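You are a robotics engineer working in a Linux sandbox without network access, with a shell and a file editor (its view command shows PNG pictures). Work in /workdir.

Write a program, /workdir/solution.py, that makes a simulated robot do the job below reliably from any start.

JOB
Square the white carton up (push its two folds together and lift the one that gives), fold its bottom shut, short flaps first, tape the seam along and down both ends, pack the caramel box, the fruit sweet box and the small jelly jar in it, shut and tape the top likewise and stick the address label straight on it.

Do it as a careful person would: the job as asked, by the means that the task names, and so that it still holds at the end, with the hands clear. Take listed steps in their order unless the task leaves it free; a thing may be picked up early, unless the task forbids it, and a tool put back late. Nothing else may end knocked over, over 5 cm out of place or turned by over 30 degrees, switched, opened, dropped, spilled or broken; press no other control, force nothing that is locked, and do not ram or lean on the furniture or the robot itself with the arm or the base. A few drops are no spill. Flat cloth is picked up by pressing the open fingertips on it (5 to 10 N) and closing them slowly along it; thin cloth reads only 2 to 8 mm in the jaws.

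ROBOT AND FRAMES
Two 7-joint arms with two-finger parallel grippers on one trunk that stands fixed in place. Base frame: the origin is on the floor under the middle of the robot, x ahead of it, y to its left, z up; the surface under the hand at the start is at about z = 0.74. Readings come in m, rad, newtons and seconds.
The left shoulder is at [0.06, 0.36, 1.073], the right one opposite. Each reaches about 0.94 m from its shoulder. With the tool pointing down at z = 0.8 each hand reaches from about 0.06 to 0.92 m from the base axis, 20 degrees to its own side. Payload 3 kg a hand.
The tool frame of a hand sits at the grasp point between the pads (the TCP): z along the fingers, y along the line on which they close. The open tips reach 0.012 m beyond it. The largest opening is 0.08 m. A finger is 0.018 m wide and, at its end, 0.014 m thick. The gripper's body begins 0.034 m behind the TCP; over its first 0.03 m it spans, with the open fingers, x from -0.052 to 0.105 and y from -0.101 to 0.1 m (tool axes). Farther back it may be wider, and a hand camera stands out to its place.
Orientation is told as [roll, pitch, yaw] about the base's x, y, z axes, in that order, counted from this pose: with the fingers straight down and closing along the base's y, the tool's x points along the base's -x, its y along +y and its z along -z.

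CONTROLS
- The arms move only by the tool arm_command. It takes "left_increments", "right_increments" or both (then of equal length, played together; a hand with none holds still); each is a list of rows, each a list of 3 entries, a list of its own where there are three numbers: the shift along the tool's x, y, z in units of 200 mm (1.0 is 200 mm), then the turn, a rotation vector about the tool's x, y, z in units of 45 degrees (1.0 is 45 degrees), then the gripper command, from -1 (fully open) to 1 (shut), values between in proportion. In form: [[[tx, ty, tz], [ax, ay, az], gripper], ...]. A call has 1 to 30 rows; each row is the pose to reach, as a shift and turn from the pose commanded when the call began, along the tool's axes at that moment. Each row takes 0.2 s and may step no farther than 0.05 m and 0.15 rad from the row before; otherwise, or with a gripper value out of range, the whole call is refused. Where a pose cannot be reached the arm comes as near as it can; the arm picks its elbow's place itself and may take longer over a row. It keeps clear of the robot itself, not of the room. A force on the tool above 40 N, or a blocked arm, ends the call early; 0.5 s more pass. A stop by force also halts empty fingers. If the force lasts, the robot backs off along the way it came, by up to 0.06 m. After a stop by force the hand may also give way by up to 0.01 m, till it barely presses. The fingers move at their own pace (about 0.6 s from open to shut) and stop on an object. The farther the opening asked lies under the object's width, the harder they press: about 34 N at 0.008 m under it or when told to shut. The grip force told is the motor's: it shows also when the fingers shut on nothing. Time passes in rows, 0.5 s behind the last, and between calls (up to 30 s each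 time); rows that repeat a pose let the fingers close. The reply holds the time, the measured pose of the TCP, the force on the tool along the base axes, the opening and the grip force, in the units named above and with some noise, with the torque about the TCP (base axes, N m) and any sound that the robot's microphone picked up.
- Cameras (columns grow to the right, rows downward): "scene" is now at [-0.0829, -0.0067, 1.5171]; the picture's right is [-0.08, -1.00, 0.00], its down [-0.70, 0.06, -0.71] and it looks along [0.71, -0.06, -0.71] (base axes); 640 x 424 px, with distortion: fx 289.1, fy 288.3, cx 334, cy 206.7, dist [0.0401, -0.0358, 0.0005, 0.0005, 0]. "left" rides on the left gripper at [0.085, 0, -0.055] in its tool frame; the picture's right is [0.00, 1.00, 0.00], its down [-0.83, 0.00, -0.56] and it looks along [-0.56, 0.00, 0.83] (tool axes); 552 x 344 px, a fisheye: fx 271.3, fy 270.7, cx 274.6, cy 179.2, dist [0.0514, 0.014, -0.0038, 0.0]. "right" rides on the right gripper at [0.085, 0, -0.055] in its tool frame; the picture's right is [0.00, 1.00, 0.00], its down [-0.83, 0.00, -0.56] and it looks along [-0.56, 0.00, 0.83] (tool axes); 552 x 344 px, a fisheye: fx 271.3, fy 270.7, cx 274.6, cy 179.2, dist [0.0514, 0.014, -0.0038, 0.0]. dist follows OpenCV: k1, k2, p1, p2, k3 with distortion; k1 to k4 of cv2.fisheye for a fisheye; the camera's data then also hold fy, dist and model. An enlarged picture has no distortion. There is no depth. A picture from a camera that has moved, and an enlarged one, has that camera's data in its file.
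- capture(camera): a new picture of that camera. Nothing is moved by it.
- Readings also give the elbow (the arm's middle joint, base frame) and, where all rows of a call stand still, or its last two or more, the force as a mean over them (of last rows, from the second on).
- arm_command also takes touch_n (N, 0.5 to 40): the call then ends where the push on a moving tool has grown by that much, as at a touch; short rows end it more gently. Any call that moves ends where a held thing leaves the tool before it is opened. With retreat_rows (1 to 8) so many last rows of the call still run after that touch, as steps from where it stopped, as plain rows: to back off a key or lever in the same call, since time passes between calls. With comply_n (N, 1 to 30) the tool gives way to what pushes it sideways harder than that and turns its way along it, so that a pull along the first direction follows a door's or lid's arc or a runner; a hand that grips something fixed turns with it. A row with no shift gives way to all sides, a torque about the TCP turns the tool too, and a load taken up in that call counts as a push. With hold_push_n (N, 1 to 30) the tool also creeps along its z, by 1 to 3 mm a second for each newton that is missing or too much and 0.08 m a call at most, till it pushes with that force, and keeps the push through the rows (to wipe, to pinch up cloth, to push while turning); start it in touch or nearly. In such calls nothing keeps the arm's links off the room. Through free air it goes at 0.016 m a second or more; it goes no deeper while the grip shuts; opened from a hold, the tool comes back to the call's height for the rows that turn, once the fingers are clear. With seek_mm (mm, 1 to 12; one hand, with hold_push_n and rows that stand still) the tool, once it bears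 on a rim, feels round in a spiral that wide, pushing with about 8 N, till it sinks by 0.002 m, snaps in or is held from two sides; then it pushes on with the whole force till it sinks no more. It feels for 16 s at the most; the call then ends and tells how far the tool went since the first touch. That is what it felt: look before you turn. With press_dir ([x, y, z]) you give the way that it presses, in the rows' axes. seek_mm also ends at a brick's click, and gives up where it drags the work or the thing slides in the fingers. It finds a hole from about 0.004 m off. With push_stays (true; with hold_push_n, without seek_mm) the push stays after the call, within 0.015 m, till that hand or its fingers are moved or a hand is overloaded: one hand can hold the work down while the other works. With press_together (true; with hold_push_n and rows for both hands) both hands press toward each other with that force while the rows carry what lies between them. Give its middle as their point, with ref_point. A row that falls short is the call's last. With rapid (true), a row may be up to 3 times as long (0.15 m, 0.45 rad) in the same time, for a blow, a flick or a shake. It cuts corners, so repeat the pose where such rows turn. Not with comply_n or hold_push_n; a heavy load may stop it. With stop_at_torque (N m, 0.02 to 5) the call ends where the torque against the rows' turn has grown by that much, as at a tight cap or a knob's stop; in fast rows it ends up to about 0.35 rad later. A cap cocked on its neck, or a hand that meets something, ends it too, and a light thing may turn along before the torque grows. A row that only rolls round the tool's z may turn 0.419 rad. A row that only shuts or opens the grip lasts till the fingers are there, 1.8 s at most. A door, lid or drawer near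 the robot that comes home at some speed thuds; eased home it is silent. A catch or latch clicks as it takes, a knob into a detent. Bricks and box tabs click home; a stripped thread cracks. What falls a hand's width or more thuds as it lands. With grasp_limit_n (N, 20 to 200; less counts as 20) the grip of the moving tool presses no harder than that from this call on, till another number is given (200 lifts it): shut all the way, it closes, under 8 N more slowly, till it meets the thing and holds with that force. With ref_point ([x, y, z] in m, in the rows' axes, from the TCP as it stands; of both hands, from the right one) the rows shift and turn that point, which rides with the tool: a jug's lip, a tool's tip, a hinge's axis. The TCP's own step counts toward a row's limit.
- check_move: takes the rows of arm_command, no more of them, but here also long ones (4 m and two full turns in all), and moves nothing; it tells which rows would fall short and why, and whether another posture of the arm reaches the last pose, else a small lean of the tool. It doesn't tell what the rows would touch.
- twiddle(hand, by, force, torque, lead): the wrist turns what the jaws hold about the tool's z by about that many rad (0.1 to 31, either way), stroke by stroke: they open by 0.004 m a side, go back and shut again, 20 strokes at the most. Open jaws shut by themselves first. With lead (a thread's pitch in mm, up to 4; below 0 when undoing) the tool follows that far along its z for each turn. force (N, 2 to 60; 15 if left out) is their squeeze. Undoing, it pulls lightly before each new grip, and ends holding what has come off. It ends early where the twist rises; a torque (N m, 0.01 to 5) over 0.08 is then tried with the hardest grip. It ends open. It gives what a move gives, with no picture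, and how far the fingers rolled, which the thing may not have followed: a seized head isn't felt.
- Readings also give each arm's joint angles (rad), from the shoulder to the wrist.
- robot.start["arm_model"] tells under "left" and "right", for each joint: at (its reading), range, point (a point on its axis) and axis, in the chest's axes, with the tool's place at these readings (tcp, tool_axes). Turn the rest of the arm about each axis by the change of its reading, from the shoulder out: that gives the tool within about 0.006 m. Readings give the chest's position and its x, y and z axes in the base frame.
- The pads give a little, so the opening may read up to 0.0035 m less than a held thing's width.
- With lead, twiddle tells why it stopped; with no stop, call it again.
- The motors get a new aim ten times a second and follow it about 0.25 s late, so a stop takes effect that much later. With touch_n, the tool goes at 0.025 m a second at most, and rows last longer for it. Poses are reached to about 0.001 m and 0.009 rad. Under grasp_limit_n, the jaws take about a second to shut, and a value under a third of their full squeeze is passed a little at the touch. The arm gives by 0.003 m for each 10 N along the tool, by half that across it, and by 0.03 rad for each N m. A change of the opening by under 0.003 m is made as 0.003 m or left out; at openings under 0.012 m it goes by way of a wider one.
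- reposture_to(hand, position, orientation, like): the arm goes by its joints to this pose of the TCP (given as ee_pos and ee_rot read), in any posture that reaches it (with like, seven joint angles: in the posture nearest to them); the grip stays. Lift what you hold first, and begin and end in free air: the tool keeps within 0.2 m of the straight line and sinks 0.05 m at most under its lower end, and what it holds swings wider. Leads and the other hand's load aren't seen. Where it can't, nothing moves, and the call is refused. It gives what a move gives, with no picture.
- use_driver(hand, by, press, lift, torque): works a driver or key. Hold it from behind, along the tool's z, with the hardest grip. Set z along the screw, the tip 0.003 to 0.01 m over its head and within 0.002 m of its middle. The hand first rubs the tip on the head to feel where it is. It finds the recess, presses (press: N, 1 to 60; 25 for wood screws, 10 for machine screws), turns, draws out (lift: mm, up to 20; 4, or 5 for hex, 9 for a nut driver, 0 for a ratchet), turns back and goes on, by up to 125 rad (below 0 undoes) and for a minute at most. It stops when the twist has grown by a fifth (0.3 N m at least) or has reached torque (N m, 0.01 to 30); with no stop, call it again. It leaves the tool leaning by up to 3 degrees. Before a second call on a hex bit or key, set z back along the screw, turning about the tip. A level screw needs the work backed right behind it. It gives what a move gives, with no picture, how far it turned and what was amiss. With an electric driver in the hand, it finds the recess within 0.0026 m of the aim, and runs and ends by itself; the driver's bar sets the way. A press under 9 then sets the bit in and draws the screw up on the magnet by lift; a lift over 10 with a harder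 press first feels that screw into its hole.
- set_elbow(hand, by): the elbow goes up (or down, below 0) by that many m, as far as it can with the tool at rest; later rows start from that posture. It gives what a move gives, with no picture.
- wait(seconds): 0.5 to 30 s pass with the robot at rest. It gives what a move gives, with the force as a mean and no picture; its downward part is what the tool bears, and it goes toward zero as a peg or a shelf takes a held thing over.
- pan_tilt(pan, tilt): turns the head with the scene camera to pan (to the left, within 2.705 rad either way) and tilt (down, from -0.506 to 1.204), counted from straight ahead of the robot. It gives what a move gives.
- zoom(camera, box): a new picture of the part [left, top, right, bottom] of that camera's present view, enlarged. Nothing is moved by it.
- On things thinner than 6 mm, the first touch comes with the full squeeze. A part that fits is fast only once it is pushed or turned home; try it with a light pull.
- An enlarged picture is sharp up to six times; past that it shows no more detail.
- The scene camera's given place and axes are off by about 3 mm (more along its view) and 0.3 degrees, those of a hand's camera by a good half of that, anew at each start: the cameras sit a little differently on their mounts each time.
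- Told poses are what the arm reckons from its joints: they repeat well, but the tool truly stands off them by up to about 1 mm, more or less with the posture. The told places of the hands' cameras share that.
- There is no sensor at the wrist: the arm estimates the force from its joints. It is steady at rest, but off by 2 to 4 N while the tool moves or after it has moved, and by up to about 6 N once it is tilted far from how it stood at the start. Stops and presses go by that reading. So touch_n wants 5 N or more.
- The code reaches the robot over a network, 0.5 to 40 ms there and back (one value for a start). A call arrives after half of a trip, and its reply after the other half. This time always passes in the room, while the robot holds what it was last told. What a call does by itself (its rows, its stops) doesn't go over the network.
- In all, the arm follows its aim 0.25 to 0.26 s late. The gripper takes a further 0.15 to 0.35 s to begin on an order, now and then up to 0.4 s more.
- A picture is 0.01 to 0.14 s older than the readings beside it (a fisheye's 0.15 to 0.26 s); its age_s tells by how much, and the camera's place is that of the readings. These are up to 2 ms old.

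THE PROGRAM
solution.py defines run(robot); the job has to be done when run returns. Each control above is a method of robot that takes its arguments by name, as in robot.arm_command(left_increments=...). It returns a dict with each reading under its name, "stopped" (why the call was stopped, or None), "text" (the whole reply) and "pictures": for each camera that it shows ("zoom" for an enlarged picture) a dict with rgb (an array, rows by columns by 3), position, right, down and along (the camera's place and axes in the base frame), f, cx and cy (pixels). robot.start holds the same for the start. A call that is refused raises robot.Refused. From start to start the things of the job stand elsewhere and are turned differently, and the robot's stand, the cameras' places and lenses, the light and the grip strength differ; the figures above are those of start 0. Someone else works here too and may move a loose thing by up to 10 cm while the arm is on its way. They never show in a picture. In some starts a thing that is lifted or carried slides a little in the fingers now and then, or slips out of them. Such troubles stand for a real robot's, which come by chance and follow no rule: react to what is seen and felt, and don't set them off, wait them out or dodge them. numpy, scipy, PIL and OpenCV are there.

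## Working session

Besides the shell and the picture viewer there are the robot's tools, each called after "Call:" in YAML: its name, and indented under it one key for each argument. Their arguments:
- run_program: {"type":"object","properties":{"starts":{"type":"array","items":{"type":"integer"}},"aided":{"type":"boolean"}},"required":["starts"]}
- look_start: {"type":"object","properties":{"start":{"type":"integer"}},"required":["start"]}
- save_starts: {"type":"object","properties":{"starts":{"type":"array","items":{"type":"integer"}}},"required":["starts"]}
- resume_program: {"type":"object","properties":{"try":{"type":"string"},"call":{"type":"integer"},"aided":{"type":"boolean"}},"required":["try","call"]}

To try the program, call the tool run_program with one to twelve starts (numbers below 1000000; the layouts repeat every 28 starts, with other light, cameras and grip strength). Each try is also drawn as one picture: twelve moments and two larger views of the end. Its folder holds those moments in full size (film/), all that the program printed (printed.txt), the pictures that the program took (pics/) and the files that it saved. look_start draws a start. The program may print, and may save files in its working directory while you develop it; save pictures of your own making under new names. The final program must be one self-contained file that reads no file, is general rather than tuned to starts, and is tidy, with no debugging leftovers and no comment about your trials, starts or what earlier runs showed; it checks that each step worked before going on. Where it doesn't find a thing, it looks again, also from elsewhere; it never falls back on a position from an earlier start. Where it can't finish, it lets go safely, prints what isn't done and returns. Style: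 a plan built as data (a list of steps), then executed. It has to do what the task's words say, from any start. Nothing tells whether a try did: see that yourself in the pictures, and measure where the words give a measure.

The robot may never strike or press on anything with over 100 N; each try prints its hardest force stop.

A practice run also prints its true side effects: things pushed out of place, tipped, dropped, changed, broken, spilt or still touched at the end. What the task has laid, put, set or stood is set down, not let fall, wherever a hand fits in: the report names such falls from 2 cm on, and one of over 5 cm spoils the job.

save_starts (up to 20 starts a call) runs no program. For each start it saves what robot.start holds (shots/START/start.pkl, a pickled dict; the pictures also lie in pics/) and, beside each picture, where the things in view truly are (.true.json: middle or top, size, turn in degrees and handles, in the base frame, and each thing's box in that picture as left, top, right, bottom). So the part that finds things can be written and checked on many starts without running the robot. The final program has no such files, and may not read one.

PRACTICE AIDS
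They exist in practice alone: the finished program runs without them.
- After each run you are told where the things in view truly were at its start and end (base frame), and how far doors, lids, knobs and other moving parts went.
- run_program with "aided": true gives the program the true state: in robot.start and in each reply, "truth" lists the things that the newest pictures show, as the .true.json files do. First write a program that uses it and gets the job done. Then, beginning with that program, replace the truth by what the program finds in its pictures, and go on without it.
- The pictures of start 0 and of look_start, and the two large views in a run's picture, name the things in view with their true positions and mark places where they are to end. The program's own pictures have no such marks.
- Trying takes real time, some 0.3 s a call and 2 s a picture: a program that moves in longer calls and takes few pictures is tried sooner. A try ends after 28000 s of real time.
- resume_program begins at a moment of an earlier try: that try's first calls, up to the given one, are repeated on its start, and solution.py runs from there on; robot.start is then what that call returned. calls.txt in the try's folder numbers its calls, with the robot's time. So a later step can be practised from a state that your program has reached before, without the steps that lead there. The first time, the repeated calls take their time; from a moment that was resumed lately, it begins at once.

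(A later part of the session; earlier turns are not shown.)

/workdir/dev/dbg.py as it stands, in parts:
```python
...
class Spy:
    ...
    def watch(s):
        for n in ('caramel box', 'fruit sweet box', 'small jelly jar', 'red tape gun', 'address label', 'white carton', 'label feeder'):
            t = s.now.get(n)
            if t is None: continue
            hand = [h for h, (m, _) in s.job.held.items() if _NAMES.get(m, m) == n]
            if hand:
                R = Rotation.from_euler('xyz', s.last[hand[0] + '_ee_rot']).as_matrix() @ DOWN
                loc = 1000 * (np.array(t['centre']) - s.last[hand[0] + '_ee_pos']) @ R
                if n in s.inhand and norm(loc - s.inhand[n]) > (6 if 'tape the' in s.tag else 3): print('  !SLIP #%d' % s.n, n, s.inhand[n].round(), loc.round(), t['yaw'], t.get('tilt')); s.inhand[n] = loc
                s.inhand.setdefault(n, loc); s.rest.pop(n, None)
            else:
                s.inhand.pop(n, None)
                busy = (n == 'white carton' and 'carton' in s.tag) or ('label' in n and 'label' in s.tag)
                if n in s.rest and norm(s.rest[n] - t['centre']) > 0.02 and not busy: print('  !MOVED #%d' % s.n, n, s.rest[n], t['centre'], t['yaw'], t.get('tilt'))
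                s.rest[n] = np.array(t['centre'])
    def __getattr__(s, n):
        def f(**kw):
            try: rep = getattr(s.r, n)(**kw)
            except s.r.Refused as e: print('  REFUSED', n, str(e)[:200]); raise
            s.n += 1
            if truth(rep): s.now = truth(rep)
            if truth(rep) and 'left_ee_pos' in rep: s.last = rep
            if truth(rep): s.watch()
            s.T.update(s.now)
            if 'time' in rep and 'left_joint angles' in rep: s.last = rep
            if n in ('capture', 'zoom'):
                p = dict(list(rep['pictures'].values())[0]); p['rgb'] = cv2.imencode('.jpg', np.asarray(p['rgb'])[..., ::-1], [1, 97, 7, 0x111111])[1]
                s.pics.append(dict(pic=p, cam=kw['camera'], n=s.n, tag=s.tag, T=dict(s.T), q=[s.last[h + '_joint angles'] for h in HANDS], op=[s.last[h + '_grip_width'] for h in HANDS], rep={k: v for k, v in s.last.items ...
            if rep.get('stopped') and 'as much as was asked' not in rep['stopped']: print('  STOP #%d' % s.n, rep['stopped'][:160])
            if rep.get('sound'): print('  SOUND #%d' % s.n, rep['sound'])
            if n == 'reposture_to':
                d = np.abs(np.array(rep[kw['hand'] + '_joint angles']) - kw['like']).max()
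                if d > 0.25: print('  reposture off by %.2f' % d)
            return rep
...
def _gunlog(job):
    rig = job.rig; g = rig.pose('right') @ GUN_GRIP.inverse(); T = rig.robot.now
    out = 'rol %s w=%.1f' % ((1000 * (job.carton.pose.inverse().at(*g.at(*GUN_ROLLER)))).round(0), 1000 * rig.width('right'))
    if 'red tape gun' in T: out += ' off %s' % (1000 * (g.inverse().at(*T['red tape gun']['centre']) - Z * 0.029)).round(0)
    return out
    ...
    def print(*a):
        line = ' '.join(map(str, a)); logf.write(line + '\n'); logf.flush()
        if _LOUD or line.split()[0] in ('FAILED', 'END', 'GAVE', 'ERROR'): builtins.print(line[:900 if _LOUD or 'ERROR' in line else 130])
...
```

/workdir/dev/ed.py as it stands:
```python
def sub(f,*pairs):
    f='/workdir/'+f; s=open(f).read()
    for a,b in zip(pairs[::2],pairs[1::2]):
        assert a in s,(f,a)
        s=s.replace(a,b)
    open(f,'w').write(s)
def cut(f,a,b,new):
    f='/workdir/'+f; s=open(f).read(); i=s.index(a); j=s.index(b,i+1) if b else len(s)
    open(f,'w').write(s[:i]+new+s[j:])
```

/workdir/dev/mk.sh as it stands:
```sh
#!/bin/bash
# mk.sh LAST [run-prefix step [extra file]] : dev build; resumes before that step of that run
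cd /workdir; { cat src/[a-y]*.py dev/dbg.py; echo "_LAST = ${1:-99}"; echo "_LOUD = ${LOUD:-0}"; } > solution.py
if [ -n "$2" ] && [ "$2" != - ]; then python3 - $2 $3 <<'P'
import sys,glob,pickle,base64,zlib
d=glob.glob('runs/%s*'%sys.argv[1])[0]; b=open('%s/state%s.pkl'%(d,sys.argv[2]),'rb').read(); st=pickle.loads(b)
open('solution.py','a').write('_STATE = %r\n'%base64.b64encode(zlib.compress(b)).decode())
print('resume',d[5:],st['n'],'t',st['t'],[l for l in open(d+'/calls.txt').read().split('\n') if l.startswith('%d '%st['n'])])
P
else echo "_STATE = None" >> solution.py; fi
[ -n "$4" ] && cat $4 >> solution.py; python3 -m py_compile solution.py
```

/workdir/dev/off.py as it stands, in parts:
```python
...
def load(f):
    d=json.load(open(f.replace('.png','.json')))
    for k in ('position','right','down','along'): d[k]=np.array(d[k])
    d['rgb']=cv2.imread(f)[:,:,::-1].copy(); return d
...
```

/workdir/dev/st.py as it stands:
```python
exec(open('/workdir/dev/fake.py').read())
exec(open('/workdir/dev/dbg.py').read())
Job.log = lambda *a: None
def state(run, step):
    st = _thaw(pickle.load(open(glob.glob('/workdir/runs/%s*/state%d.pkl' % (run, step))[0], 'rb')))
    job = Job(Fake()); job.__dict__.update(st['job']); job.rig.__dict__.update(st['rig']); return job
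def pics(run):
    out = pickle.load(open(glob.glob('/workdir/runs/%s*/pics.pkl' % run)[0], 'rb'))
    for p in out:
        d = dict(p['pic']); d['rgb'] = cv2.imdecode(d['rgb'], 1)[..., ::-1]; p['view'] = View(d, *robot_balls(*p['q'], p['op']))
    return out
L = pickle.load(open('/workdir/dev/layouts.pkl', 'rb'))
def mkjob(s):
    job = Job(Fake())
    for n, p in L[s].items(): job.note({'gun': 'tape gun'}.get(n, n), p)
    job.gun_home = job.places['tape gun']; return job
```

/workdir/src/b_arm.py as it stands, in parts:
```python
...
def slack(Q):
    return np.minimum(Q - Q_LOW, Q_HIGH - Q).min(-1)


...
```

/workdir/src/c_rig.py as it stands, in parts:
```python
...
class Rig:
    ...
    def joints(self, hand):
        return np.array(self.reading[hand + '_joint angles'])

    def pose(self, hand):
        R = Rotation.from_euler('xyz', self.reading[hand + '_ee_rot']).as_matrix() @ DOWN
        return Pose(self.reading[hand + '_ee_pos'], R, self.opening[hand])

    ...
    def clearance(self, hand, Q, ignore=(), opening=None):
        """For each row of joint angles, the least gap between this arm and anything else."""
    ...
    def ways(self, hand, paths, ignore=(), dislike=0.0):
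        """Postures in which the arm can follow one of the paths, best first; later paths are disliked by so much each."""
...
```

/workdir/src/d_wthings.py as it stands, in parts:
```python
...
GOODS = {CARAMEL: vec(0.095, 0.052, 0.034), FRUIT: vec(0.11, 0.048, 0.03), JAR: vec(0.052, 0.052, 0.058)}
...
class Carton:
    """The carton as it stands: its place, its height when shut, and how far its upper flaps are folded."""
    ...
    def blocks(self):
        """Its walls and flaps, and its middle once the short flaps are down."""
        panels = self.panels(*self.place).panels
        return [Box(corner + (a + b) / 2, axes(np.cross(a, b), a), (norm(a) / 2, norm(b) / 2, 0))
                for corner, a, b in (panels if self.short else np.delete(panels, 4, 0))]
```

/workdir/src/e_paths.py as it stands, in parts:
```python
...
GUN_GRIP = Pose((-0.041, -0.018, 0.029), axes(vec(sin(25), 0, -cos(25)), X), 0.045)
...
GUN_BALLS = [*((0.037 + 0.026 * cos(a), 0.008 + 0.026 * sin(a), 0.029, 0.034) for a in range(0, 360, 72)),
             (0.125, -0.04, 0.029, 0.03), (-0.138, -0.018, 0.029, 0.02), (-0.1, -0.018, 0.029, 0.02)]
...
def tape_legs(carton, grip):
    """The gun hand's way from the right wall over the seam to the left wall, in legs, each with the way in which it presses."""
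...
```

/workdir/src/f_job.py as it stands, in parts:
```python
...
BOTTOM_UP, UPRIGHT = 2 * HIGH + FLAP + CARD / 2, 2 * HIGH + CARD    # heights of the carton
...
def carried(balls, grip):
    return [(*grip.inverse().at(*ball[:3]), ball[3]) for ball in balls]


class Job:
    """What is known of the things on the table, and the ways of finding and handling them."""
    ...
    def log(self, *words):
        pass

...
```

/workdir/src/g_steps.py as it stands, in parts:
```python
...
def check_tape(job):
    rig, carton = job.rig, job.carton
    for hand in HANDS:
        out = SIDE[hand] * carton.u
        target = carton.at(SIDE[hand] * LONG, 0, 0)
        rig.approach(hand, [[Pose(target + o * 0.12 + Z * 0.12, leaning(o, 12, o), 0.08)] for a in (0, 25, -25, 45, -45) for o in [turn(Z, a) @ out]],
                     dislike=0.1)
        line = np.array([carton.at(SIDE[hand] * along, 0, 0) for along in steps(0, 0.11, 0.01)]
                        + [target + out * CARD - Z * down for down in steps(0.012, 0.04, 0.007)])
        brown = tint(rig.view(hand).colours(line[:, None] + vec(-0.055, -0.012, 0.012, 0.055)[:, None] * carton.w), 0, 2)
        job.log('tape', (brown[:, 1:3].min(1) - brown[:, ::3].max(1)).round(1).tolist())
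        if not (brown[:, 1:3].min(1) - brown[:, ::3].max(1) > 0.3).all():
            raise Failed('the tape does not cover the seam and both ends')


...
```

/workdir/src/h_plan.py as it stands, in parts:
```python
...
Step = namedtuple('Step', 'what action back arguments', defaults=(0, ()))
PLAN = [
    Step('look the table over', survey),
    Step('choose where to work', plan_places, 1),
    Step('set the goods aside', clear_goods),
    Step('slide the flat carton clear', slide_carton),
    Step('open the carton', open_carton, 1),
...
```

```bash
cd /workdir
cut -c1-170 runs/054_start1/log.txt | head -78 | grep -v 'sunk\|== '; echo; cut -c1-170 runs/054_start2/log.txt | grep -v '== ' | tail -22; grep -h '^  !' runs/054_*/log.txt
```

```text
  find table [ 0.838  0.14  12.718] 0.82 0.84 
  find leaflet [ 0.934  0.212 12.775] 1.00 0.96 
  find flat carton [  0.64    0.184 -77.313] 1.00 0.93 ERR -2,-0/0.5
  find tape gun [ 0.753 -0.173 14.565] 0.93 0.67 
  find label [ 0.673 -0.325 12.714] 1.00 1.00 ERR 2,1/0.7
  find fruit sweet box [ 0.682  0.442 82.975] 0.74 0.68 ERR -10,-7/1.0
  find caramel box [0.801 0.349 2.901] 0.68 0.56 ERR -5,-5/0.9
  find jelly jar [0.492 0.464 0.   ] 0.95 0.96 ERR -5,-5/0.0
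#7 places [ 0.5764 0.1721 -66. ] 7.8034 [ 0.5706 0.2205 -85.282 ] [ 0.6402 0.184 -77.3127] F [-0. 0. 0.] [ 1. -2. -0.]
#7 spots jelly jar 12 [array([ 0.4665, 0.5361, 12.718 ])] F [-0. 0. 0.] [ 1. -2. -0.]
  find jelly jar [ 0.494  0.468 12.544] 1.00 1.00 ERR -3,-1/0.0
  !MOVED #16 small jelly jar [0.496 0.468 0.769] [0.496, 0.468, 0.869] 136.0 0
#23 spots caramel box 12 [array([ 0.77 , 0.5543, -32.282 ])] F [ 0. -1. -1.] [-0. -0. -0.] th=2.0 c=[0.66 0.101 0.747] yaw=-77.8 tilt=0.3
  find caramel box [0.803 0.353 2.38 ] 0.93 1.00 ERR -3,-1/0.4
  !MOVED #31 caramel box [0.806 0.353 0.757] [0.806, 0.353, 0.856] -178.0 0
#37 spots fruit sweet box 12 [array([ 0.7726, 0.4291, -32.282 ])] F [-0. -0. 0.] [-2. -1. 1.] th=2.0 c=[0.66 0.101 0.747] yaw=-77.8 tilt=0.2
  find fruit sweet box [ 0.691  0.451 82.005] 0.95 1.00 ERR -1,2/0.0
  !MOVED #45 fruit sweet box [0.691 0.449 0.755] [0.691, 0.449, 0.854] 82.0 0
  find flat carton [  0.64    0.187 -77.675] 0.57 0.78 ERR -2,3/0.2
  find flat carton [  0.582   0.216 -83.728] 0.61 0.87 ERR -1,3/-0.2
  find flat carton [  0.573   0.219 -84.57 ] 0.58 0.76 ERR -2,3/-0.2
  find flat carton [  0.573   0.215 -83.962] 0.00 0.65 ERR -1,-1/0.4
#82 arc 2 [-0.0092 0.0021 -0.0009] F [-2. 16. -0.] [ 2. -18. 1.] th=2.0 c=[0.582 0.152 0.747] yaw=-84.0 tilt=0.5
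#83 arc 4 [-0.0099 -0.0002 -0. ] F [-2. 17. -1.] [ 2. -20. 0.] th=4.3 c=[0.582 0.153 0.75 ] yaw=-84.0 tilt=0.2
#84 arc 7 [-0.0095 0.0009 0.0012] F [-2. 16. -1.] [ 1. -17. 1.] th=7.7 c=[0.582 0.153 0.755] yaw=-84.0 tilt=0.3
#85 arc 18 [-0.0092 -0.0009 0.0008] F [-3. 16. -2.] [ 2. -16. 2.] th=18.5 c=[0.581 0.156 0.771] yaw=-83.9 tilt=0.3
#86 arc 45 [-0.0066 -0.0005 0.0018] F [-2. 10. -1.] [ 1. -8. 6.] th=46.3 c=[0.579 0.173 0.806] yaw=-83.8 tilt=0.5
#89 arc 84 [0.0008 0.0007 0.0021] F [-3. 9. -1.] [ 2. -5. 10.] th=87.7 c=[0.575 0.215 0.832] yaw=-83.8 tilt=1.7
#92 bent F [-1. -1. -0.] [ 0. -1. 4.] th=135.0 c=[0.567 0.285 0.804] yaw=-83.6 tilt=0.2
#103 tube [0.572 0.227] [-83.9 95.1] 0.68 ERR -2,1/-0.1 th=94.1 c=[0.573 0.232 0.828] yaw=-83.8 tilt=0.1
#115 pinch left 0.0032 F [-1. 0. -0.] [-1. -0. 0.] th=94.1 c=[0.573 0.232 0.828] yaw=-83.8 tilt=0.1
#117 carried 0.0035 F [-0. -0. -1.] [ 0. -2. 1.] bb=-3 th=89.2 c=[0.577 0.178 0.906] yaw=-65.9 tilt=3.2
#119 down F [ 1. -1. -1.] [ 0. -2. 1.] th=89.0 c=[0.574 0.176 0.879] yaw=-65.9 tilt=0.0
#128 sight [0.573 0.177] [-67.2 -0.3 2.3 2.7 -1.1 1.1] 0.77 ERR -1,1/-1.3 th=88.9 c=[0.574 0.176 0.879] yaw=-65.9 tilt=0.0
  reposture off by 0.30
#135 confirm [0.568 0.174] [-64.1 -3. 1.2 0. 0. -3. ] 0.32 ERR -6,-2/1.8 th=88.9 c=[0.574 0.176 0.879] yaw=-65.9 tilt=0.0
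#138 folded F [ 4. -2. -2.] [-6. 1. -1.] lb=167 rb=167 th=88.9 c=[0.573 0.179 0.88 ] yaw=-65.9 tilt=0.5
#145 sight [0.571 0.177] [-65.6 -1.9 0.4 2.4 2. 0.1] 0.71 ERR -3,-1/-0.2 lb=101 rb=101 th=88.4 c=[0.574 0.178 0.879] yaw=-65.4 tilt=0.0
  reposture off by 0.30
#156 confirm [0.572 0.177] [-65.5 -5.9 0.1 -0.5 0.4 -0.3] 0.67 ERR -2,-1/-0.1 lb=101 rb=101 th=88.4 c=[0.574 0.178 0.879] yaw=-65.4 tilt=0.0
#157 folded F [-0. 6. 7.] [ 1. -7. 7.] bb=86 fb=85 lb=101 rb=101 th=87.7 c=[0.572 0.176 0.879] yaw=-65.6 tilt=0.0
#159 berth [0. 0.07 0. ] F [ 1. -1. 1.] [ 1. -1. 1.] bb=43 fb=42 lb=101 rb=101 th=88.2 c=[0.574 0.175 0.879] yaw=-65.8 tilt=0.0
  find tape gun [ 0.754 -0.173 12.537] 0.58 0.91 ERR 0,2/0.5
  !MOVED #171 red tape gun [ 0.754 -0.175  0.769] [0.753, -0.105, 0.769] 13.0 0
  find tape gun [ 0.752 -0.103 13.451] 0.56 0.91 ERR 0,2/0.5
  find tape gun [ 0.751 -0.104 13.779] 0.89 0.95 ERR -1,1/0.8
  !MOVED #183 red tape gun [ 0.752 -0.105  0.769] [0.73, -0.111, 0.867] 13.0 0
#185 sight [0.57 0.175] [-65.6 -2.6 -0. 0.6 -4.6 -7. ] 0.90 ERR -4,-0/0.3 bb=43 fb=42 lb=101 rb=101 th=88.2 c=[0.574 0.175 0.879] yaw=-65.9 tilt=0.0
#193 confirm [0.569 0.183] [-65.9 -7.8 0. -0.3 -5. -6.5] 0.68 ERR -5,8/-0.0 bb=43 fb=42 lb=101 rb=101 th=88.2 c=[0.574 0.175 0.879] yaw=-65.8 tilt=0.0
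#195 held rol [163. 0. -55.] w=22.0 off [1. 0. 0.] F [ 1. 0. 14.] [ 1. 0. -4.] bb=86 fb=86 lb=101 rb=101 th=88.2 c=[0.573 0.175 0.879] yaw=-65.9 tilt=0.0
#196 leg 0 rol [139. -1. -56.] w=22.0 off [2. 0. 1.] F [ 0. -0. 17.] [ 4. 0. -3.] lb=101 rb=101 th=88.2 c=[0.573 0.175 0.879] yaw=-65.8 tilt=0.0
#198 leg 1 rol [137. 1. -8.] w=22.0 off [ 2. -0. 0.] F [-1. -0. 18.] [ 6. -2. -6.] lb=101 rb=101 th=88.2 c=[0.573 0.175 0.879] yaw=-65.7 tilt=0.2
#199 leg 2 rol [113. -0. 15.] w=22.0 off [ 2. -1. 1.] F [-1. -0. 17.] [ 2. 0. -2.] lb=101 rb=101 th=88.3 c=[0.573 0.176 0.879] yaw=-65.7 tilt=0.0
#201 leg 3 rol [39. -1. 13.] w=22.0 off [ 2. -1. 1.] F [-1. -0. 17.] [ 1. -0. -1.] lb=101 rb=101 th=88.3 c=[0.573 0.176 0.879] yaw=-65.7 tilt=0.0
  reposture off by 0.40
#208 steady 3 F [ 1. -2. 20.] [ 1. -2. -0.] lb=101 rb=101 th=88.3 c=[0.572 0.176 0.879] yaw=-65.7 tilt=0.0
#213 leg 4 rol [-98. -0. 6.] w=22.6 off [0. 1. 1.] F [-0. -2. 20.] [ 1. -0. 5.] lb=101 rb=101 th=88.3 c=[0.574 0.176 0.879] yaw=-65.8 tilt=0.0
#214 leg 5 rol [-98. -0. 6.] w=22.6 off [-0. 2. 1.] F [-0. -2. 20.] [ 2. -0. 5.] lb=101 rb=101 th=88.3 c=[0.574 0.176 0.879] yaw=-65.8 tilt=0.0
#216 leg 6 rol [-83. 2. 1.] w=23.2 off [-1. 4. 1.] F [-0. -1. 20.] [-0. 0. 6.] lb=101 rb=101 th=88.3 c=[0.574 0.176 0.879] yaw=-65.8 tilt=0.0
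  !SLIP #218 red tape gun [ 39. -17.  17.] [ 29. -34.   9.] -74.0 77
#219 leg 7 rol [-71. -1. -47.] w=36.2 off [-13. 19. 4.] F [-0. -1. 19.] [ 3. 0. 20.] lb=101 rb=101 th=88.3 c=[0.572 0.175 0.879] yaw=-65.8 tilt=0.0
#220 leg 8 rol [-174. -1. -44.] w=36.2 off [-13. 19. 3.] F [-0. -1. 19.] [ 5. -0. 19.] lb=101 rb=101 th=88.3 c=[0.572 0.175 0.879] yaw=-65.8 tilt=0.0

#46 spots fruit sweet box 12 [array([0.6688, 0.6714, 4.9756])] F [-0. 0. -1.] [ 2. -1. -2.] th=2.0 c=[0.665 0.15 0.747] yaw=-85.0 tilt=0.3
  find fruit sweet box [ 0.597  0.529 25.302] 1.00 1.00 ERR 0,-2/0.3
  !MOVED #54 fruit sweet box [0.598 0.529 0.755] [0.598, 0.529, 0.854] -155.0 0
  find flat carton [  0.654   0.232 -85.017] 0.70 0.88 ERR -3,-3/-0.1
  find flat carton [  0.63    0.305 -83.949] 0.68 0.66 ERR -5,0/0.3
  find flat carton [  0.63    0.308 -83.997] 0.72 0.95 ERR -6,3/0.3
  find flat carton [  0.626   0.328 -81.879] 0.68 0.73 ERR -6,5/0.8
  find flat carton [  0.627   0.329 -81.394] 0.00 0.62 ERR -2,-2/0.7
#93 arc 2 [-0.0083 0.0013 -0.0006] F [-1. 16. -1.] [ 2. -17. -1.] th=2.0 c=[0.638 0.266 0.747] yaw=-81.2 tilt=0.1
#94 arc 4 [-0.0096 0.0009 0.0001] F [-2. 18. -1.] [ 5. -18. -0.] th=3.9 c=[0.637 0.267 0.749] yaw=-81.2 tilt=0.0
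#95 arc 7 [-0.01 0.0005 0.0011] F [-2. 18. -1.] [ 4. -19. -1.] th=7.3 c=[0.637 0.268 0.754] yaw=-81.3 tilt=0.0
#96 arc 18 [-0.0094 0.0005 0.0014] F [-2. 17. -1.] [ 2. -17. 0.] th=18.4 c=[0.637 0.271 0.77 ] yaw=-81.2 tilt=0.0
#97 arc 45 [-0.0064 -0.0007 0.0022] F [-1. 11. -2.] [ 3. -11. 5.] th=46.0 c=[0.634 0.288 0.805] yaw=-81.2 tilt=0.1
#100 arc 84 [0.0012 0.0007 0.002 ] F [-1. 10. -2.] [ 2. -8. 8.] th=87.2 c=[0.628 0.33 0.832] yaw=-81.0 tilt=1.5
#103 bent F [ 0. 0. -0.] [-1. 0. 2.] th=116.5 c=[0.62 0.374 0.82 ] yaw=-81.2 tilt=0.1
  REFUSED arm_command row 1 steps farther than a row can; nothing moved
FAILED 4 #104 row 1 steps farther than a row can; nothing moved ['overbend', 'play', 'f']
FAILED 3 #104 the left arm finds no way there ['slide', 'reach_for', 'approach']
FAILED 3 #104 the left arm finds no way there ['slide', 'reach_for', 'approach']
FAILED 3 #104 the left arm finds no way there ['slide', 'reach_for', 'approach']
GAVE UP
END #104 real 663
  !MOVED #16 small jelly jar [0.496 0.468 0.769] [0.496, 0.468, 0.869] 136.0 0
  !MOVED #31 caramel box [0.806 0.353 0.757] [0.806, 0.353, 0.856] -178.0 0
  !MOVED #45 fruit sweet box [0.691 0.449 0.755] [0.691, 0.449, 0.854] 82.0 0
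  !MOVED #171 red tape gun [ 0.754 -0.175  0.769] [0.753, -0.105, 0.769] 13.0 0
  !MOVED #183 red tape gun [ 0.752 -0.105  0.769] [0.73, -0.111, 0.867] 13.0 0
  !SLIP #218 red tape gun [ 39. -17.  17.] [ 29. -34.   9.] -74.0 77
  !SLIP #222 red tape gun [ 29. -34.   9.] [ 27. -38.   9.] -77.0 74
  !SLIP #225 red tape gun [ 27. -38.   9.] [ 31. -33.   3.] -66.0 60
  !SLIP #226 red tape gun [ 31. -33.   3.] [ 43. -17.   3.] -49.0 75
  !SLIP #233 red tape gun [ 43. -17.   3.] [ 41. -17.  13.] 14.0 11
  !SLIP #235 red tape gun [ 41. -17.  13.] [ 39. -18.  16.] 14.0 6
  !SLIP #236 red tape gun [ 39. -18.  16.] [ 39. -12.  20.] 13.0 0
  !MOVED #248 red tape gun [ 0.755 -0.109  0.769] [0.735, -0.113, 0.868] 14.0 1
  !MOVED #320 red tape gun [ 0.755 -0.108  0.769] [0.734, -0.114, 0.867] 14.0 0
  !MOVED #16 small jelly jar [0.591 0.41  0.769] [0.591, 0.411, 0.868] -170.0 0
  !MOVED #27 caramel box [0.496 0.497 0.757] [0.487, 0.44, 0.757] 99.0 0
  !MOVED #40 caramel box [0.488 0.44  0.757] [0.488, 0.44, 0.857] 99.0 0
  !MOVED #54 fruit sweet box [0.598 0.529 0.755] [0.598, 0.529, 0.854] -155.0 0
  !MOVED #16 caramel box [0.472 0.466 0.757] [0.472, 0.465, 0.857] 175.0 0
  !MOVED #31 fruit sweet box [0.702 0.373 0.755] [0.701, 0.371, 0.854] -1.0 1
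  !MOVED #16 small jelly jar [0.636 0.433 0.769] [0.636, 0.433, 0.869] 143.0 1
```

```bash
cd /workdir; sed -n 205,222p runs/054_start1/calls.txt | tr '\n' ';'; echo; cut -c1-150 runs/054_start1/log.txt | tail -n +79 | grep 'leg [3-8]\|tape \[\|steady\|repost\|REFUSED'; grep '== [12] ' runs/054_start*/log.txt; ls runs/054_start1/film; cut -c1-150 runs/054_start3/log.txt | tail -22 | grep -v '== '; grep places runs/054_start[234]/log.txt
```

```text
205 454.0 s reposture_to;206 455.4 s reposture_to;207 457.1 s arm_command;208 458.6 s arm_command;209 460.0 s arm_command;210 466.5 s arm_command;211 473.0 s arm_command;212 479.6 s arm_command;213 481.4 s arm_command;214 482.1 s arm_command;215 483.4 s arm_command;216 485.5 s arm_command;217 486.8 s arm_command;218 493.3 s arm_command;219 495.3 s arm_command;220 500.6 s arm_command;221 501.7 s arm_command;222 504.3 s reposture_to;
#240 tape [1.100000023841858, 1.100000023841858, 1.100000023841858, 1.100000023841858, 1.100000023841858, 1.100000023841858, 1.100000023841858, 1.1000
#266 leg 3 rol [38. -0. 13.] w=22.0 off [ 2. -1. 0.] F [-3. -0. 18.] [ 1. -2. 1.] lb=101 rb=100 bt=2 th=88.3 c=[0.581 0.165 0.879] yaw=-65.8 tilt=0.1
#273 steady 3 F [-0. -2. 21.] [-1. -2. -1.] lb=101 rb=100 th=88.3 c=[0.58 0.165 0.879] yaw=-65.9 tilt=0.1
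#278 leg 4 rol [-103. -0. 5.] w=22.9 off [1. 2. 1.] F [-0. -2. 21.] [ 3. -2. 5.] lb=101 rb=100 th=88.4 c=[0.579 0.165 0.879] yaw=-65.9 tilt=0.0
#279 leg 5 rol [-134. -1. 1.] w=22.0 off [ 2. -1. 0.] F [-0. -1. 19.] [ 0. -0. -4.] lb=101 rb=100 th=88.4 c=[0.579 0.165 0.879] yaw=-65.9 tilt=0.0
#281 leg 6 rol [-122. 0. -54.] w=22.0 off [ 2. -1. 1.] F [ 0. -1. 18.] [-2. -1. -5.] lb=101 rb=100 th=88.4 c=[0.59 0.157 0.879] yaw=-61.7 tilt=0.0
#283 leg 7 rol [-126. 0. -49.] w=22.0 off [ 2. -1. 1.] F [-1. -1. 19.] [-3. -0. -3.] lb=101 rb=100 th=88.4 c=[0.59 0.156 0.879] yaw=-61.6 tilt=0.0
#284 leg 8 rol [-163. 0. -55.] w=22.0 off [ 2. -1. 0.] F [-0. -1. 19.] [ 1. -0. -4.] lb=101 rb=100 th=88.4 c=[0.59 0.156 0.879] yaw=-61.6 tilt=0.0
#306 tape [1.100000023841858, 1.100000023841858, 1.100000023841858, 1.100000023841858, 1.100000023841858, 1.100000023841858, 1.100000023841858, 1.1000
#310 tape [0.8999999761581421, 0.8999999761581421, 0.8999999761581421, 0.699999988079071, 0.5, 0.4000000059604645, 0.20000000298023224, 0.0, 0.0, -0.0
#339 leg 3 rol [39. 1. 12.] w=22.0 off [ 1. -1. 1.] F [-2. -1. 18.] [0. 1. 1.] lb=101 rb=100 th=88.4 c=[0.591 0.157 0.879] yaw=-61.5 tilt=0.0
#345 steady 3 F [-0. -1. 20.] [1. 1. 1.] lb=101 rb=100 th=88.4 c=[0.591 0.157 0.879] yaw=-61.5 tilt=0.1
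#350 leg 4 rol [-99. -0. 4.] w=22.9 off [0. 2. 0.] F [-0. -2. 20.] [ 3. -1. 4.] lb=101 rb=100 th=88.4 c=[0.591 0.157 0.879] yaw=-61.5 tilt=0.0
#351 leg 5 rol [-141. -1. -10.] w=22.0 off [ 1. -1. 0.] F [ 0. -2. 20.] [ 2. 0. -4.] lb=101 rb=100 th=88.4 c=[0.591 0.157 0.879] yaw=-61.5 tilt=0.1
#353 leg 6 rol [-123. 0. -55.] w=22.0 off [ 1. -2. -0.] F [ 0. -2. 19.] [-4. -2. -3.] lb=101 rb=100 th=88.4 c=[0.599 0.15 0.879] yaw=-58.4 tilt=0.0
#355 leg 7 rol [-123. -0. -50.] w=22.0 off [ 2. -1. 1.] F [ 0. -2. 19.] [-6. 1. -4.] lb=101 rb=100 th=88.4 c=[0.603 0.147 0.879] yaw=-57.1 tilt=0.0
#356 leg 8 rol [-163. 1. -55.] w=22.0 off [ 1. -1. 0.] F [ 0. -2. 20.] [ 2. -1. -5.] lb=101 rb=100 th=88.4 c=[0.603 0.147 0.879] yaw=-57.1 tilt=0.0
  reposture off by 0.33
  reposture off by 0.76
#375 tape [1.0, 1.100000023841858, 1.100000023841858, 1.100000023841858, 1.100000023841858, 1.100000023841858, 1.100000023841858, 1.100000023841858, 1
#379 tape [0.8999999761581421, 0.8999999761581421, 0.800000011920929, 0.6000000238418579, 0.4000000059604645, 0.20000000298023224, 0.10000000149011612
runs/054_start1/log.txt:== 1 choose where to work #7 t=7 real 15
runs/054_start1/log.txt:== 2 set the goods aside #7 t=7 real 447
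runs/054_start2/log.txt:== 1 choose where to work #7 t=6 real 16
runs/054_start2/log.txt:== 2 set the goods aside #7 t=6 real 402
runs/054_start3/log.txt:== 1 choose where to work #7 t=8 real 18
runs/054_start3/log.txt:== 2 set the goods aside #7 t=8 real 378
runs/054_start4/log.txt:== 1 choose where to work #7 t=8 real 19
runs/054_start4/log.txt:== 2 set the goods aside #7 t=8 real 214
runs/054_start4/log.txt:== 2 set the goods aside #22 t=64 real 261
runs/054_start4/log.txt:== 2 set the goods aside #22 t=64 real 265
00_0s.png
01_45s.png
02_79s.png
03_104s.png
04_150s.png
05_185s.png
06_276s.png
07_347s.png
08_480s.png
09_599s.png
10_783s.png
11_851s.png
#7 spots caramel box 12 [array([0.449 , 0.5509, 8.7447])] F [-2. -1. -0.] [0. 0. 2.]
  find caramel box [  0.471   0.466 174.505] 0.94 1.00 ERR -1,1/-0.5
  !MOVED #16 caramel box [0.472 0.466 0.757] [0.472, 0.465, 0.857] 175.0 0
#22 spots fruit sweet box 12 [array([ 0.7926, 0.4548, 53.7447])] F [ 1. 0. -2.] [-0. -1. 2.] th=2.0 c=[0.614 0.095 0.747] yaw=-80.9 tilt=0.2
  find fruit sweet box [ 0.701  0.372 -0.767] 0.93 1.00 ERR -1,0/0.2
  !MOVED #31 fruit sweet box [0.702 0.373 0.755] [0.701, 0.371, 0.854] -1.0 1
  find flat carton [  0.599   0.18  -80.744] 0.72 0.98 ERR -1,1/0.1
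  find flat carton [  0.542   0.207 -82.27 ] 0.74 0.98 ERR 1,0/-0.1
  find flat carton [  0.529   0.212 -83.698] 0.73 0.99 ERR -2,1/0.2
FAILED 4 #57 the arms find no way there together ['approach_both']
  find flat carton [  0.529   0.212 -83.34 ] 0.72 0.98 ERR -2,-0/0.6
FAILED 4 #59 the arms find no way there together ['approach_both']
  find flat carton [  0.53    0.212 -83.728] 0.72 0.98 ERR -1,0/0.2
FAILED 4 #61 the arms find no way there together ['approach_both']
GAVE UP
END #61 real 491
runs/054_start2/log.txt:#7 places [ 0.6083 0.2361 -52. ] 7.0473 [ 0.6202 0.3306 -77.0244] [ 0.6485 0.2345 -84.8403] F [-0. 0. -2.] [ 2. -2. -1.]
runs/054_start3/log.txt:#7 places [ 0.5392 0.1417 -38. ] 9.061 [ 0.5332 0.2142 -89.2553] [ 0.5986 0.1821 -81.0452] F [-2. -1. -0.] [0. 0. 2.]
runs/054_start4/log.txt:#7 places [ 0.6826 0.1306 -59. ] 7.4055 [ 0.6874 0.2721 -79.893 ] [ 0.7127 0.1918 -83.0883] F [-1. -0. -0.] [-2. -0. 0.]
```

View /workdir/runs/054_start1/film.png

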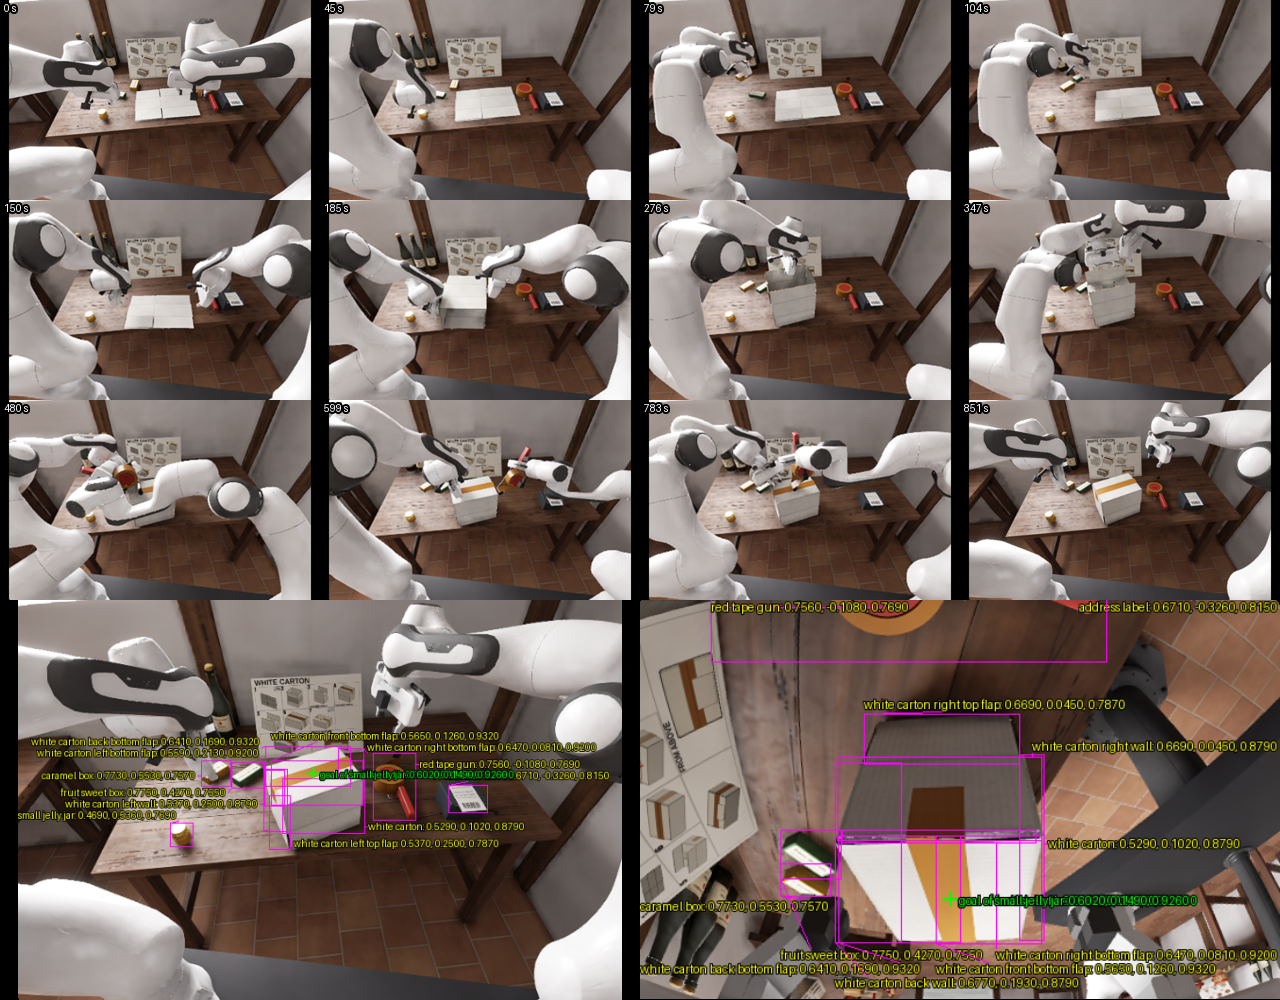

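```bash
cd /workdir; python3 - <<'E'
exec(open('dev/ed.py').read())
sub('dev/dbg.py',"            if rep.get('sound'):","""            if n == 'arm_command':
                note = ' '.join(l for l in rep['text'].split('\\n') if l and not any(l.startswith(k) for k in ('time', 'left_', 'right_', 'chest', 'head pan')))
                if any(k in note for k in ('short', 'reach', 'limit', 'clear', 'blocked', 'left the', 'slid', 'slip')) and not rep.get('stopped'): print('  NOTE #%d' % s.n, note[:400])
                s.note = note
            if rep.get('sound'):""",
"and not busy: print","and not busy and abs(t['centre'][2] - s.rest[n][2] - 0.1) > 0.03: print",
"    if 'red tape gun' in T: out +=","    out += ' M=%.2f' % (rig.reading['right_torque'] @ job.carton.w)\n    if 'red tape gun' in T: out +=")
sub('src/g_steps.py',".round(1).tolist())",".min())")
E
cat > /tmp/x.py <<'E'
_old = Job.log
def _l2(job, tag, *a):
    _old(job, tag, *a)
    rig = job.rig
    if tag == 'steady':
        legs = [p for p, _ in tape_legs(job.carton, GUN_GRIP)]; now = rig.pose('right'); P = sum(legs[4:], [])[::3]
        rows = [[(now.R.T @ (to.p - now.p) / 0.2).tolist(), (Rotation.from_matrix(now.R.T @ to.R).as_rotvec(degrees=True) / 45).tolist(), 1] for to in P]
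        rep = rig.robot.check_move(right_increments=rows); print({k: v for k, v in rep.items() if k not in ('truth', 'pictures')})
    if tag == 'leg' and a[0] in (4, 5):
        print(rig.robot.note[:300], rig.joints('right'), rig.joints('left'), rig.clearance('right', rig.joints('right')[None], ['carton']), slack(rig.joints('right')))
    if tag == 'leg' and a[0] == 5: raise ValueError
Job.log = _l2
E
LOUD=1 dev/mk.sh 10 054_start1 10 /tmp/x.py
```

```text
resume 054_start1 183 t 410.0 ['183 410.0 s arm_command']
```

Call:
resume_program:
  try: "054_start1"
  call: 183
  aided: true

```text
start 1: the program ran to its end; ended at 489 s after 35 calls; force stops 0; side effects: gift carton back bottom is still touched; gift gun is still touched; picture: runs/055_start1/film.png
truly, at the start (base frame, m): white carton middle [0.642, 0.184, 0.742], turned -78.0 degrees; caramel box middle [0.806, 0.354, 0.757], turned -178.0 degrees; white carton inside top [0.596, 0.174, 0.828], turned -78.0 degrees; fruit sweet box middle [0.692, 0.449, 0.755], turned 82.0 degrees; small jelly jar middle [0.497, 0.469, 0.769], turned 136.0 degrees; address label middle [0.671, -0.326, 0.815], turned -78.0 degrees; white carton left bottom flap middle [0.544, 0.199, 0.749], turned to 0.0 degrees (shut 90.0, open 0.0); white carton front bottom flap middle [0.548, 0.164, 0.742], turned to 0.0 degrees (shut 90.0, open 0.0); white carton back bottom flap middle [0.584, -0.002, 0.752], turned to 0.0 degrees (shut 90.0, open 0.0); white carton right bottom flap middle [0.595, -0.036, 0.745], turned to -0.0 degrees (shut 90.0, open 0.0); white carton left wall middle [0.635, 0.218, 0.749], turned to 2.0 degrees (shut 90.0, open 0.0); white carton back wall middle [0.678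, 0.018, 0.752], turned to 178.0 degrees (shut 90.0, open 0.0); white carton left top flap middle [0.725, 0.238, 0.749], turned to 0.0 degrees (shut 90.0, open 0.0)
truly, at the end (base frame, m): white carton middle [0.493, 0.142, 0.879], turned -66.0 degrees; caramel box middle [0.773, 0.553, 0.757], turned 148.0 degrees; white carton inside top [0.572, 0.177, 0.926], turned -66.0 degrees; fruit sweet box middle [0.775, 0.427, 0.755], turned 147.0 degrees; small jelly jar middle [0.469, 0.536, 0.769], turned 149.0 degrees; address label middle [0.671, -0.326, 0.815], turned -78.0 degrees; red tape gun middle [0.485, 0.364, 1.065], turned -66.0 degrees; white carton left bottom flap middle [0.54, 0.247, 0.92], turned to 100.6 degrees (shut 90.0, open 0.0); white carton back bottom flap middle [0.614, 0.191, 0.932], turned to 90.6 degrees (shut 90.0, open 0.0); white carton left wall middle [0.524, 0.286, 0.879], turned to 88.3 degrees (shut 90.0, open 0.0); white carton back wall middle [0.654, 0.208, 0.879], turned to 91.7 degrees (shut 90.0, open 0.0); white carton front bottom flap middle [0.533, 0.16, 0.932], turned to 90.6 degrees (shut 90.0, open 0.0); white carton right bottom flap middle [0.607, 0.103, 0.92], turned to 100.8 degrees (shut 90.0, open 0.0); white carton left top flap middle [0.524, 0.286, 0.787], turned to 0.0 degrees (shut 90.0, open 0.0); white carton back top flap middle [0.653, 0.208, 0.783], turned to 0.9 degrees (shut 90.0, open 0.0); white carton right wall middle [0.623, 0.064, 0.879], turned to 88.3 degrees (shut 90.0, open 0.0)
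truly, parts that move: white carton left bottom flap turns from 90 (shut) to 0 (open) degrees: 0 at the start, 0 to 167.1 on the way, 100.6 at the end; white carton front bottom flap turns from 90 (shut) to 0 (open) degrees: 0 at the start, 0 to 90.6 on the way, 90.6 at the end; white carton back bottom flap turns from 90 (shut) to 0 (open) degrees: 0 at the start, -2.8 to 90.6 on the way, 90.6 at the end; white carton right bottom flap turns from 90 (shut) to 0 (open) degrees: -0 at the start, -0 to 167.3 on the way, 100.8 at the end; white carton left wall turns from 90 (shut) to 0 (open) degrees: 2 at the start, 2 to 135 on the way, 88.3 at the end; white carton back wall turns from 90 (shut) to 0 (open) degrees: 178 at the start, 45 to 178 on the way, 91.7 at the end; white carton left top flap turns from 90 (shut) to 0 (open) degrees: 0 at the start, 0 to 0 on the way, 0 at the end; white carton front top flap turns from 90 (shut) to 0 (open) degrees: 0 at the start, 0 to 1.1 on the way, 0.9 at the end
5 0.879] yaw=-66.0 tilt=0.0
#202 sunk 0.0008 rol [114. -1. 13.] w=22.0 M=0.37 off [1. 0. 1.] F [ 0. -0. 18.] [-0. 1. -1.] lb=101 rb=101 th=88.3 c=[0.573 0.175 0.879] yaw=-66.0 tilt=0.0
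#203 leg 3 rol [40. -0. 13.] w=22.0 M=0.27 off [ 1. -0. 1.] F [ 0. -0. 18.] [ 1. -1. -1.] lb=101 rb=101 th=88.3 c=[0.573 0.175 0.879] yaw=-66.0 tilt=0.0
#211 steady 3 F [-1. -1. 20.] [ 0. -1. -0.] lb=101 rb=101 th=88.3 c=[0.573 0.175 0.879] yaw=-65.9 tilt=0.0
{'stopped': None, 'text': 'right hand would fall short: row 12, 13, 14, 15, 16, 17, 18 (row 12: the arm would meet the other arm; short by 0.033 m and 0.0 rad; another posture of the arm reaches the last pose)', 'right hand would fall short': 'row 12, 13, 14, 15, 16, 17, 18 (row 12: the arm would meet the other arm; short by 0.033 m and 0.0 rad; another posture of the arm reaches the last pose)'}
#213 sunk -0.0003 rol [41. -0. 13.] w=22.0 M=0.71 off [ 1. -1. 1.] F [-1. -1. 20.] [ 1. -1. 2.] lb=101 rb=101 th=88.3 c=[0.573 0.175 0.879] yaw=-65.9 tilt=0.0
#217 leg 4 rol [-114. -1. 4.] w=22.9 M=-0.81 off [-0. 3. 1.] F [-0. -1. 20.] [ 1. -0. 2.] lb=101 rb=101 th=88.3 c=[0.574 0.175 0.879] yaw=-65.9 tilt=0.0
right joints allow a turn about the tool's z of: [1.222, -4.363] heard: rip, rip [ 0.794  1.143  0.99   0.997 -2.213  1.477  0.761] [-0.956  0.934  1.066  1.731  0.098  1.468  1.044] [0.0063] 0.527
  NOTE #218 right hand out of reach, approached as far as the arm can: row 6 (row 6: the arm would meet the other arm; short by 0.005 m and 0.0 rad) right joints allow a turn about the tool's z of: [1.396, -4.363]
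#218 leg 5 rol [-125. -1. 7.] w=22.6 M=-0.11 off [0. 2. 1.] F [-0. -1. 20.] [ 2. -0. 0.] lb=101 rb=101 th=88.3 c=[0.574 0.175 0.879] yaw=-65.9 tilt=0.0
right hand out of reach, approached as far as the arm can: row 6 (row 6: the arm would meet the other arm; short by 0.005 m and 0.0 rad) right joints allow a turn about the tool's z of: [1.396, -4.363] [ 0.86   1.187  0.977  0.881 -2.22   1.47   0.717] [-0.956  0.932  1.066  1.731  0.098  1.468  1.044] [-0.0009] 0.41100000000000003
ERROR Traceback (most recent call last):
  File "solution.py", line 1790, in run
    try: step.action(job, *step.arguments)
         ~~~~~~~~~~~^^^^^^^^^^^^^^^^^^^^^^
  File "solution.py", line 1488, in tape_seam
    job.log('leg', leg, job.gunlog())
    ~~~~~~~^^^^^^^^^^^^^^^^^^^^^^^^^^
  File "solution.py", line 1817, in _l2
    if tag == 'leg' and a[0] == 5: raise ValueError
                                   ^^^^^^^^^^^^^^^^
ValueError
```

```bash
cd /workdir
cat > /tmp/t.py <<'E'
exec(open('/workdir/dev/st.py').read())
job=mkjob(1); rig=job.rig
for n in (*GOODS,'flat carton','tape gun'): del rig.room[n]
rig.load['right']=carried(GUN_BALLS,GUN_GRIP)
x,y=map(float,sys.argv[1:3])
out=[]
t=time.time()
for yaw in range(-105,106,15):
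    r=[]
    for h in (BOTTOM_UP,UPRIGHT):
        c=Carton((x,y,yaw),h,90,90); rig.room['carton']=c.blocks()
        w=rig.ways('right',[sum([p for p,_ in tape_legs(c,GUN_GRIP)],[])],['carton'])
        r.append('%d/%.1f/%.2f'%(len(w),w[0].cost,slack(w[0].track).min()) if w else '-')
    out.append('%d: %s'%(yaw,' '.join(r)))
print(x,y,'%.0fs'%(time.time()-t),' | '.join(out))
E
export OMP_NUM_THREADS=1; (python3 /tmp/t.py 0.57 0.05; python3 /tmp/t.py 0.57 0.2 )& (python3 /tmp/t.py 0.66 0.05;python3 /tmp/t.py 0.66 0.2); wait; python3 - <<'E'
import pickle,numpy as np
L=pickle.load(open('/workdir/dev/layouts.pkl','rb'))
for s in range(28): print(s,*['%s %s'%(n[:3],np.round(L[s][n],2).tolist()) for n in ('table','gun','label')])
E
```

```text
0.66 0.05 3s -105: - - | -90: - - | -75: 8/0.7/0.32 5/1.2/0.17 | -60: 10/0.7/0.37 12/0.7/0.32 | -45: 2/1.2/0.13 1/1.6/0.02 | -30: 4/1.4/0.05 - | -15: - - | 0: - - | 15: - - | 30: - - | 45: - - | 60: - - | 75: - - | 90: - - | 105: - -
0.57 0.05 3s -105: - - | -90: - - | -75: 6/0.9/0.25 4/1.4/0.09 | -60: 10/0.7/0.38 8/0.8/0.27 | -45: 7/0.8/0.27 9/1.3/0.12 | -30: 2/1.5/0.03 - | -15: 4/1.6/0.02 - | 0: - - | 15: - - | 30: - - | 45: - - | 60: - - | 75: - - | 90: - - | 105: - -
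0.66 0.2 2s -105: - - | -90: - - | -75: - - | -60: - - | -45: 5/0.7/0.29 2/1.4/0.05 | -30: - - | -15: - - | 0: - - | 15: - - | 30: - - | 45: - - | 60: - - | 75: - - | 90: - - | 105: - -
0.57 0.2 3s -105: - - | -90: - - | -75: - - | -60: - 6/1.0/0.20 | -45: - - | -30: 2/1.3/0.08 - | -15: - - | 0: - - | 15: - - | 30: - - | 45: - - | 60: - - | 75: - - | 90: - - | 105: - -
0 tab [0.86, -0.04, 0.49] gun [0.7, -0.33, 4.0] lab [0.71, -0.48, -7.0]
1 tab [0.84, 0.14, 12.74] gun [0.75, -0.17, 11.91] lab [0.67, -0.33, 12.0]
2 tab [0.84, 0.17, 5.07] gun [0.72, -0.14, 5.0] lab [0.62, -0.28, 5.0]
3 tab [0.79, 0.13, 8.8] gun [0.69, -0.18, 9.0] lab [0.6, -0.33, 9.0]
4 tab [0.95, 0.13, 2.0] gun [0.89, -0.13, -4.09] lab [0.73, -0.34, 5.0]
5 tab [0.88, 0.27, 12.98] gun [0.75, -0.04, 13.0] lab [0.73, -0.22, 15.0]
6 tab [0.84, -0.09, -0.97] gun [0.71, -0.36, 0.0] lab [0.57, -0.54, -10.0]
7 tab [0.9, 0.04, 5.63] gun [0.78, -0.24, 10.0] lab [0.74, -0.41, -13.0]
8 tab [0.83, -0.01, -2.15] gun [0.67, -0.3, -2.0] lab [0.56, -0.42, -2.0]
9 tab [0.81, -0.21, -11.25] gun [0.55, -0.47, -10.0] lab [0.46, -0.61, -22.0]
10 tab [0.86, -0.0, -3.43] gun [0.75, -0.28, -5.0] lab [0.65, -0.44, -30.0]
11 tab [0.84, 0.12, 1.58] gun [0.68, -0.17, 3.0] lab [0.54, -0.35, -7.0]
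12 tab [0.86, 0.25, 12.16] gun [0.76, -0.07, 12.0] lab [0.68, -0.22, 12.0]
13 tab [0.89, -0.01, 0.54] gun [0.73, -0.3, 1.0] lab [0.62, -0.43, 1.0]
14 tab [0.81, -0.07, -5.88] gun [0.63, -0.33, -6.0] lab [0.5, -0.45, -6.0]
15 tab [0.89, -0.23, -8.86] gun [0.7, -0.49, -9.0] lab [0.56, -0.6, -9.0]
16 tab [0.82, -0.21, -10.93] gun [0.66, -0.45, -21.0] lab [0.53, -0.63, -19.0]
17 tab [0.88, -0.25, -13.15] gun [0.74, -0.5, -11.0] lab [0.65, -0.64, -3.0]
18 tab [0.94, -0.0, -6.19] gun [0.73, -0.26, -11.0] lab [0.58, -0.41, -2.0]
19 tab [0.89, 0.04, 6.17] gun [0.77, -0.26, 6.0] lab [0.67, -0.4, 6.0]
20 tab [0.8, -0.18, -6.18] gun [0.76, -0.45, -1.0] lab [0.48, -0.59, -4.0]
21 tab [0.84, 0.19, 8.25] gun [0.74, -0.11, 8.0] lab [0.65, -0.26, 8.0]
22 tab [0.84, -0.07, -9.25] gun [0.65, -0.34, -9.0] lab [0.52, -0.45, -9.0]
23 tab [0.87, 0.11, 10.56] gun [0.81, -0.16, 3.0] lab [0.74, -0.36, -10.0]
24 tab [0.84, -0.25, -12.51] gun [0.63, -0.5, -12.0] lab [0.49, -0.6, -12.0]
25 tab [0.86, 0.09, 3.19] gun [0.72, -0.19, -3.76] lab [0.68, -0.4, 19.0]
26 tab [0.89, 0.14, 12.45] gun [0.8, -0.18, 12.0] lab [0.72, -0.33, 12.0]
27 tab [0.94, 0.0, -2.11] gun [0.75, -0.25, -11.0] lab [0.63, -0.44, 15.0]
```

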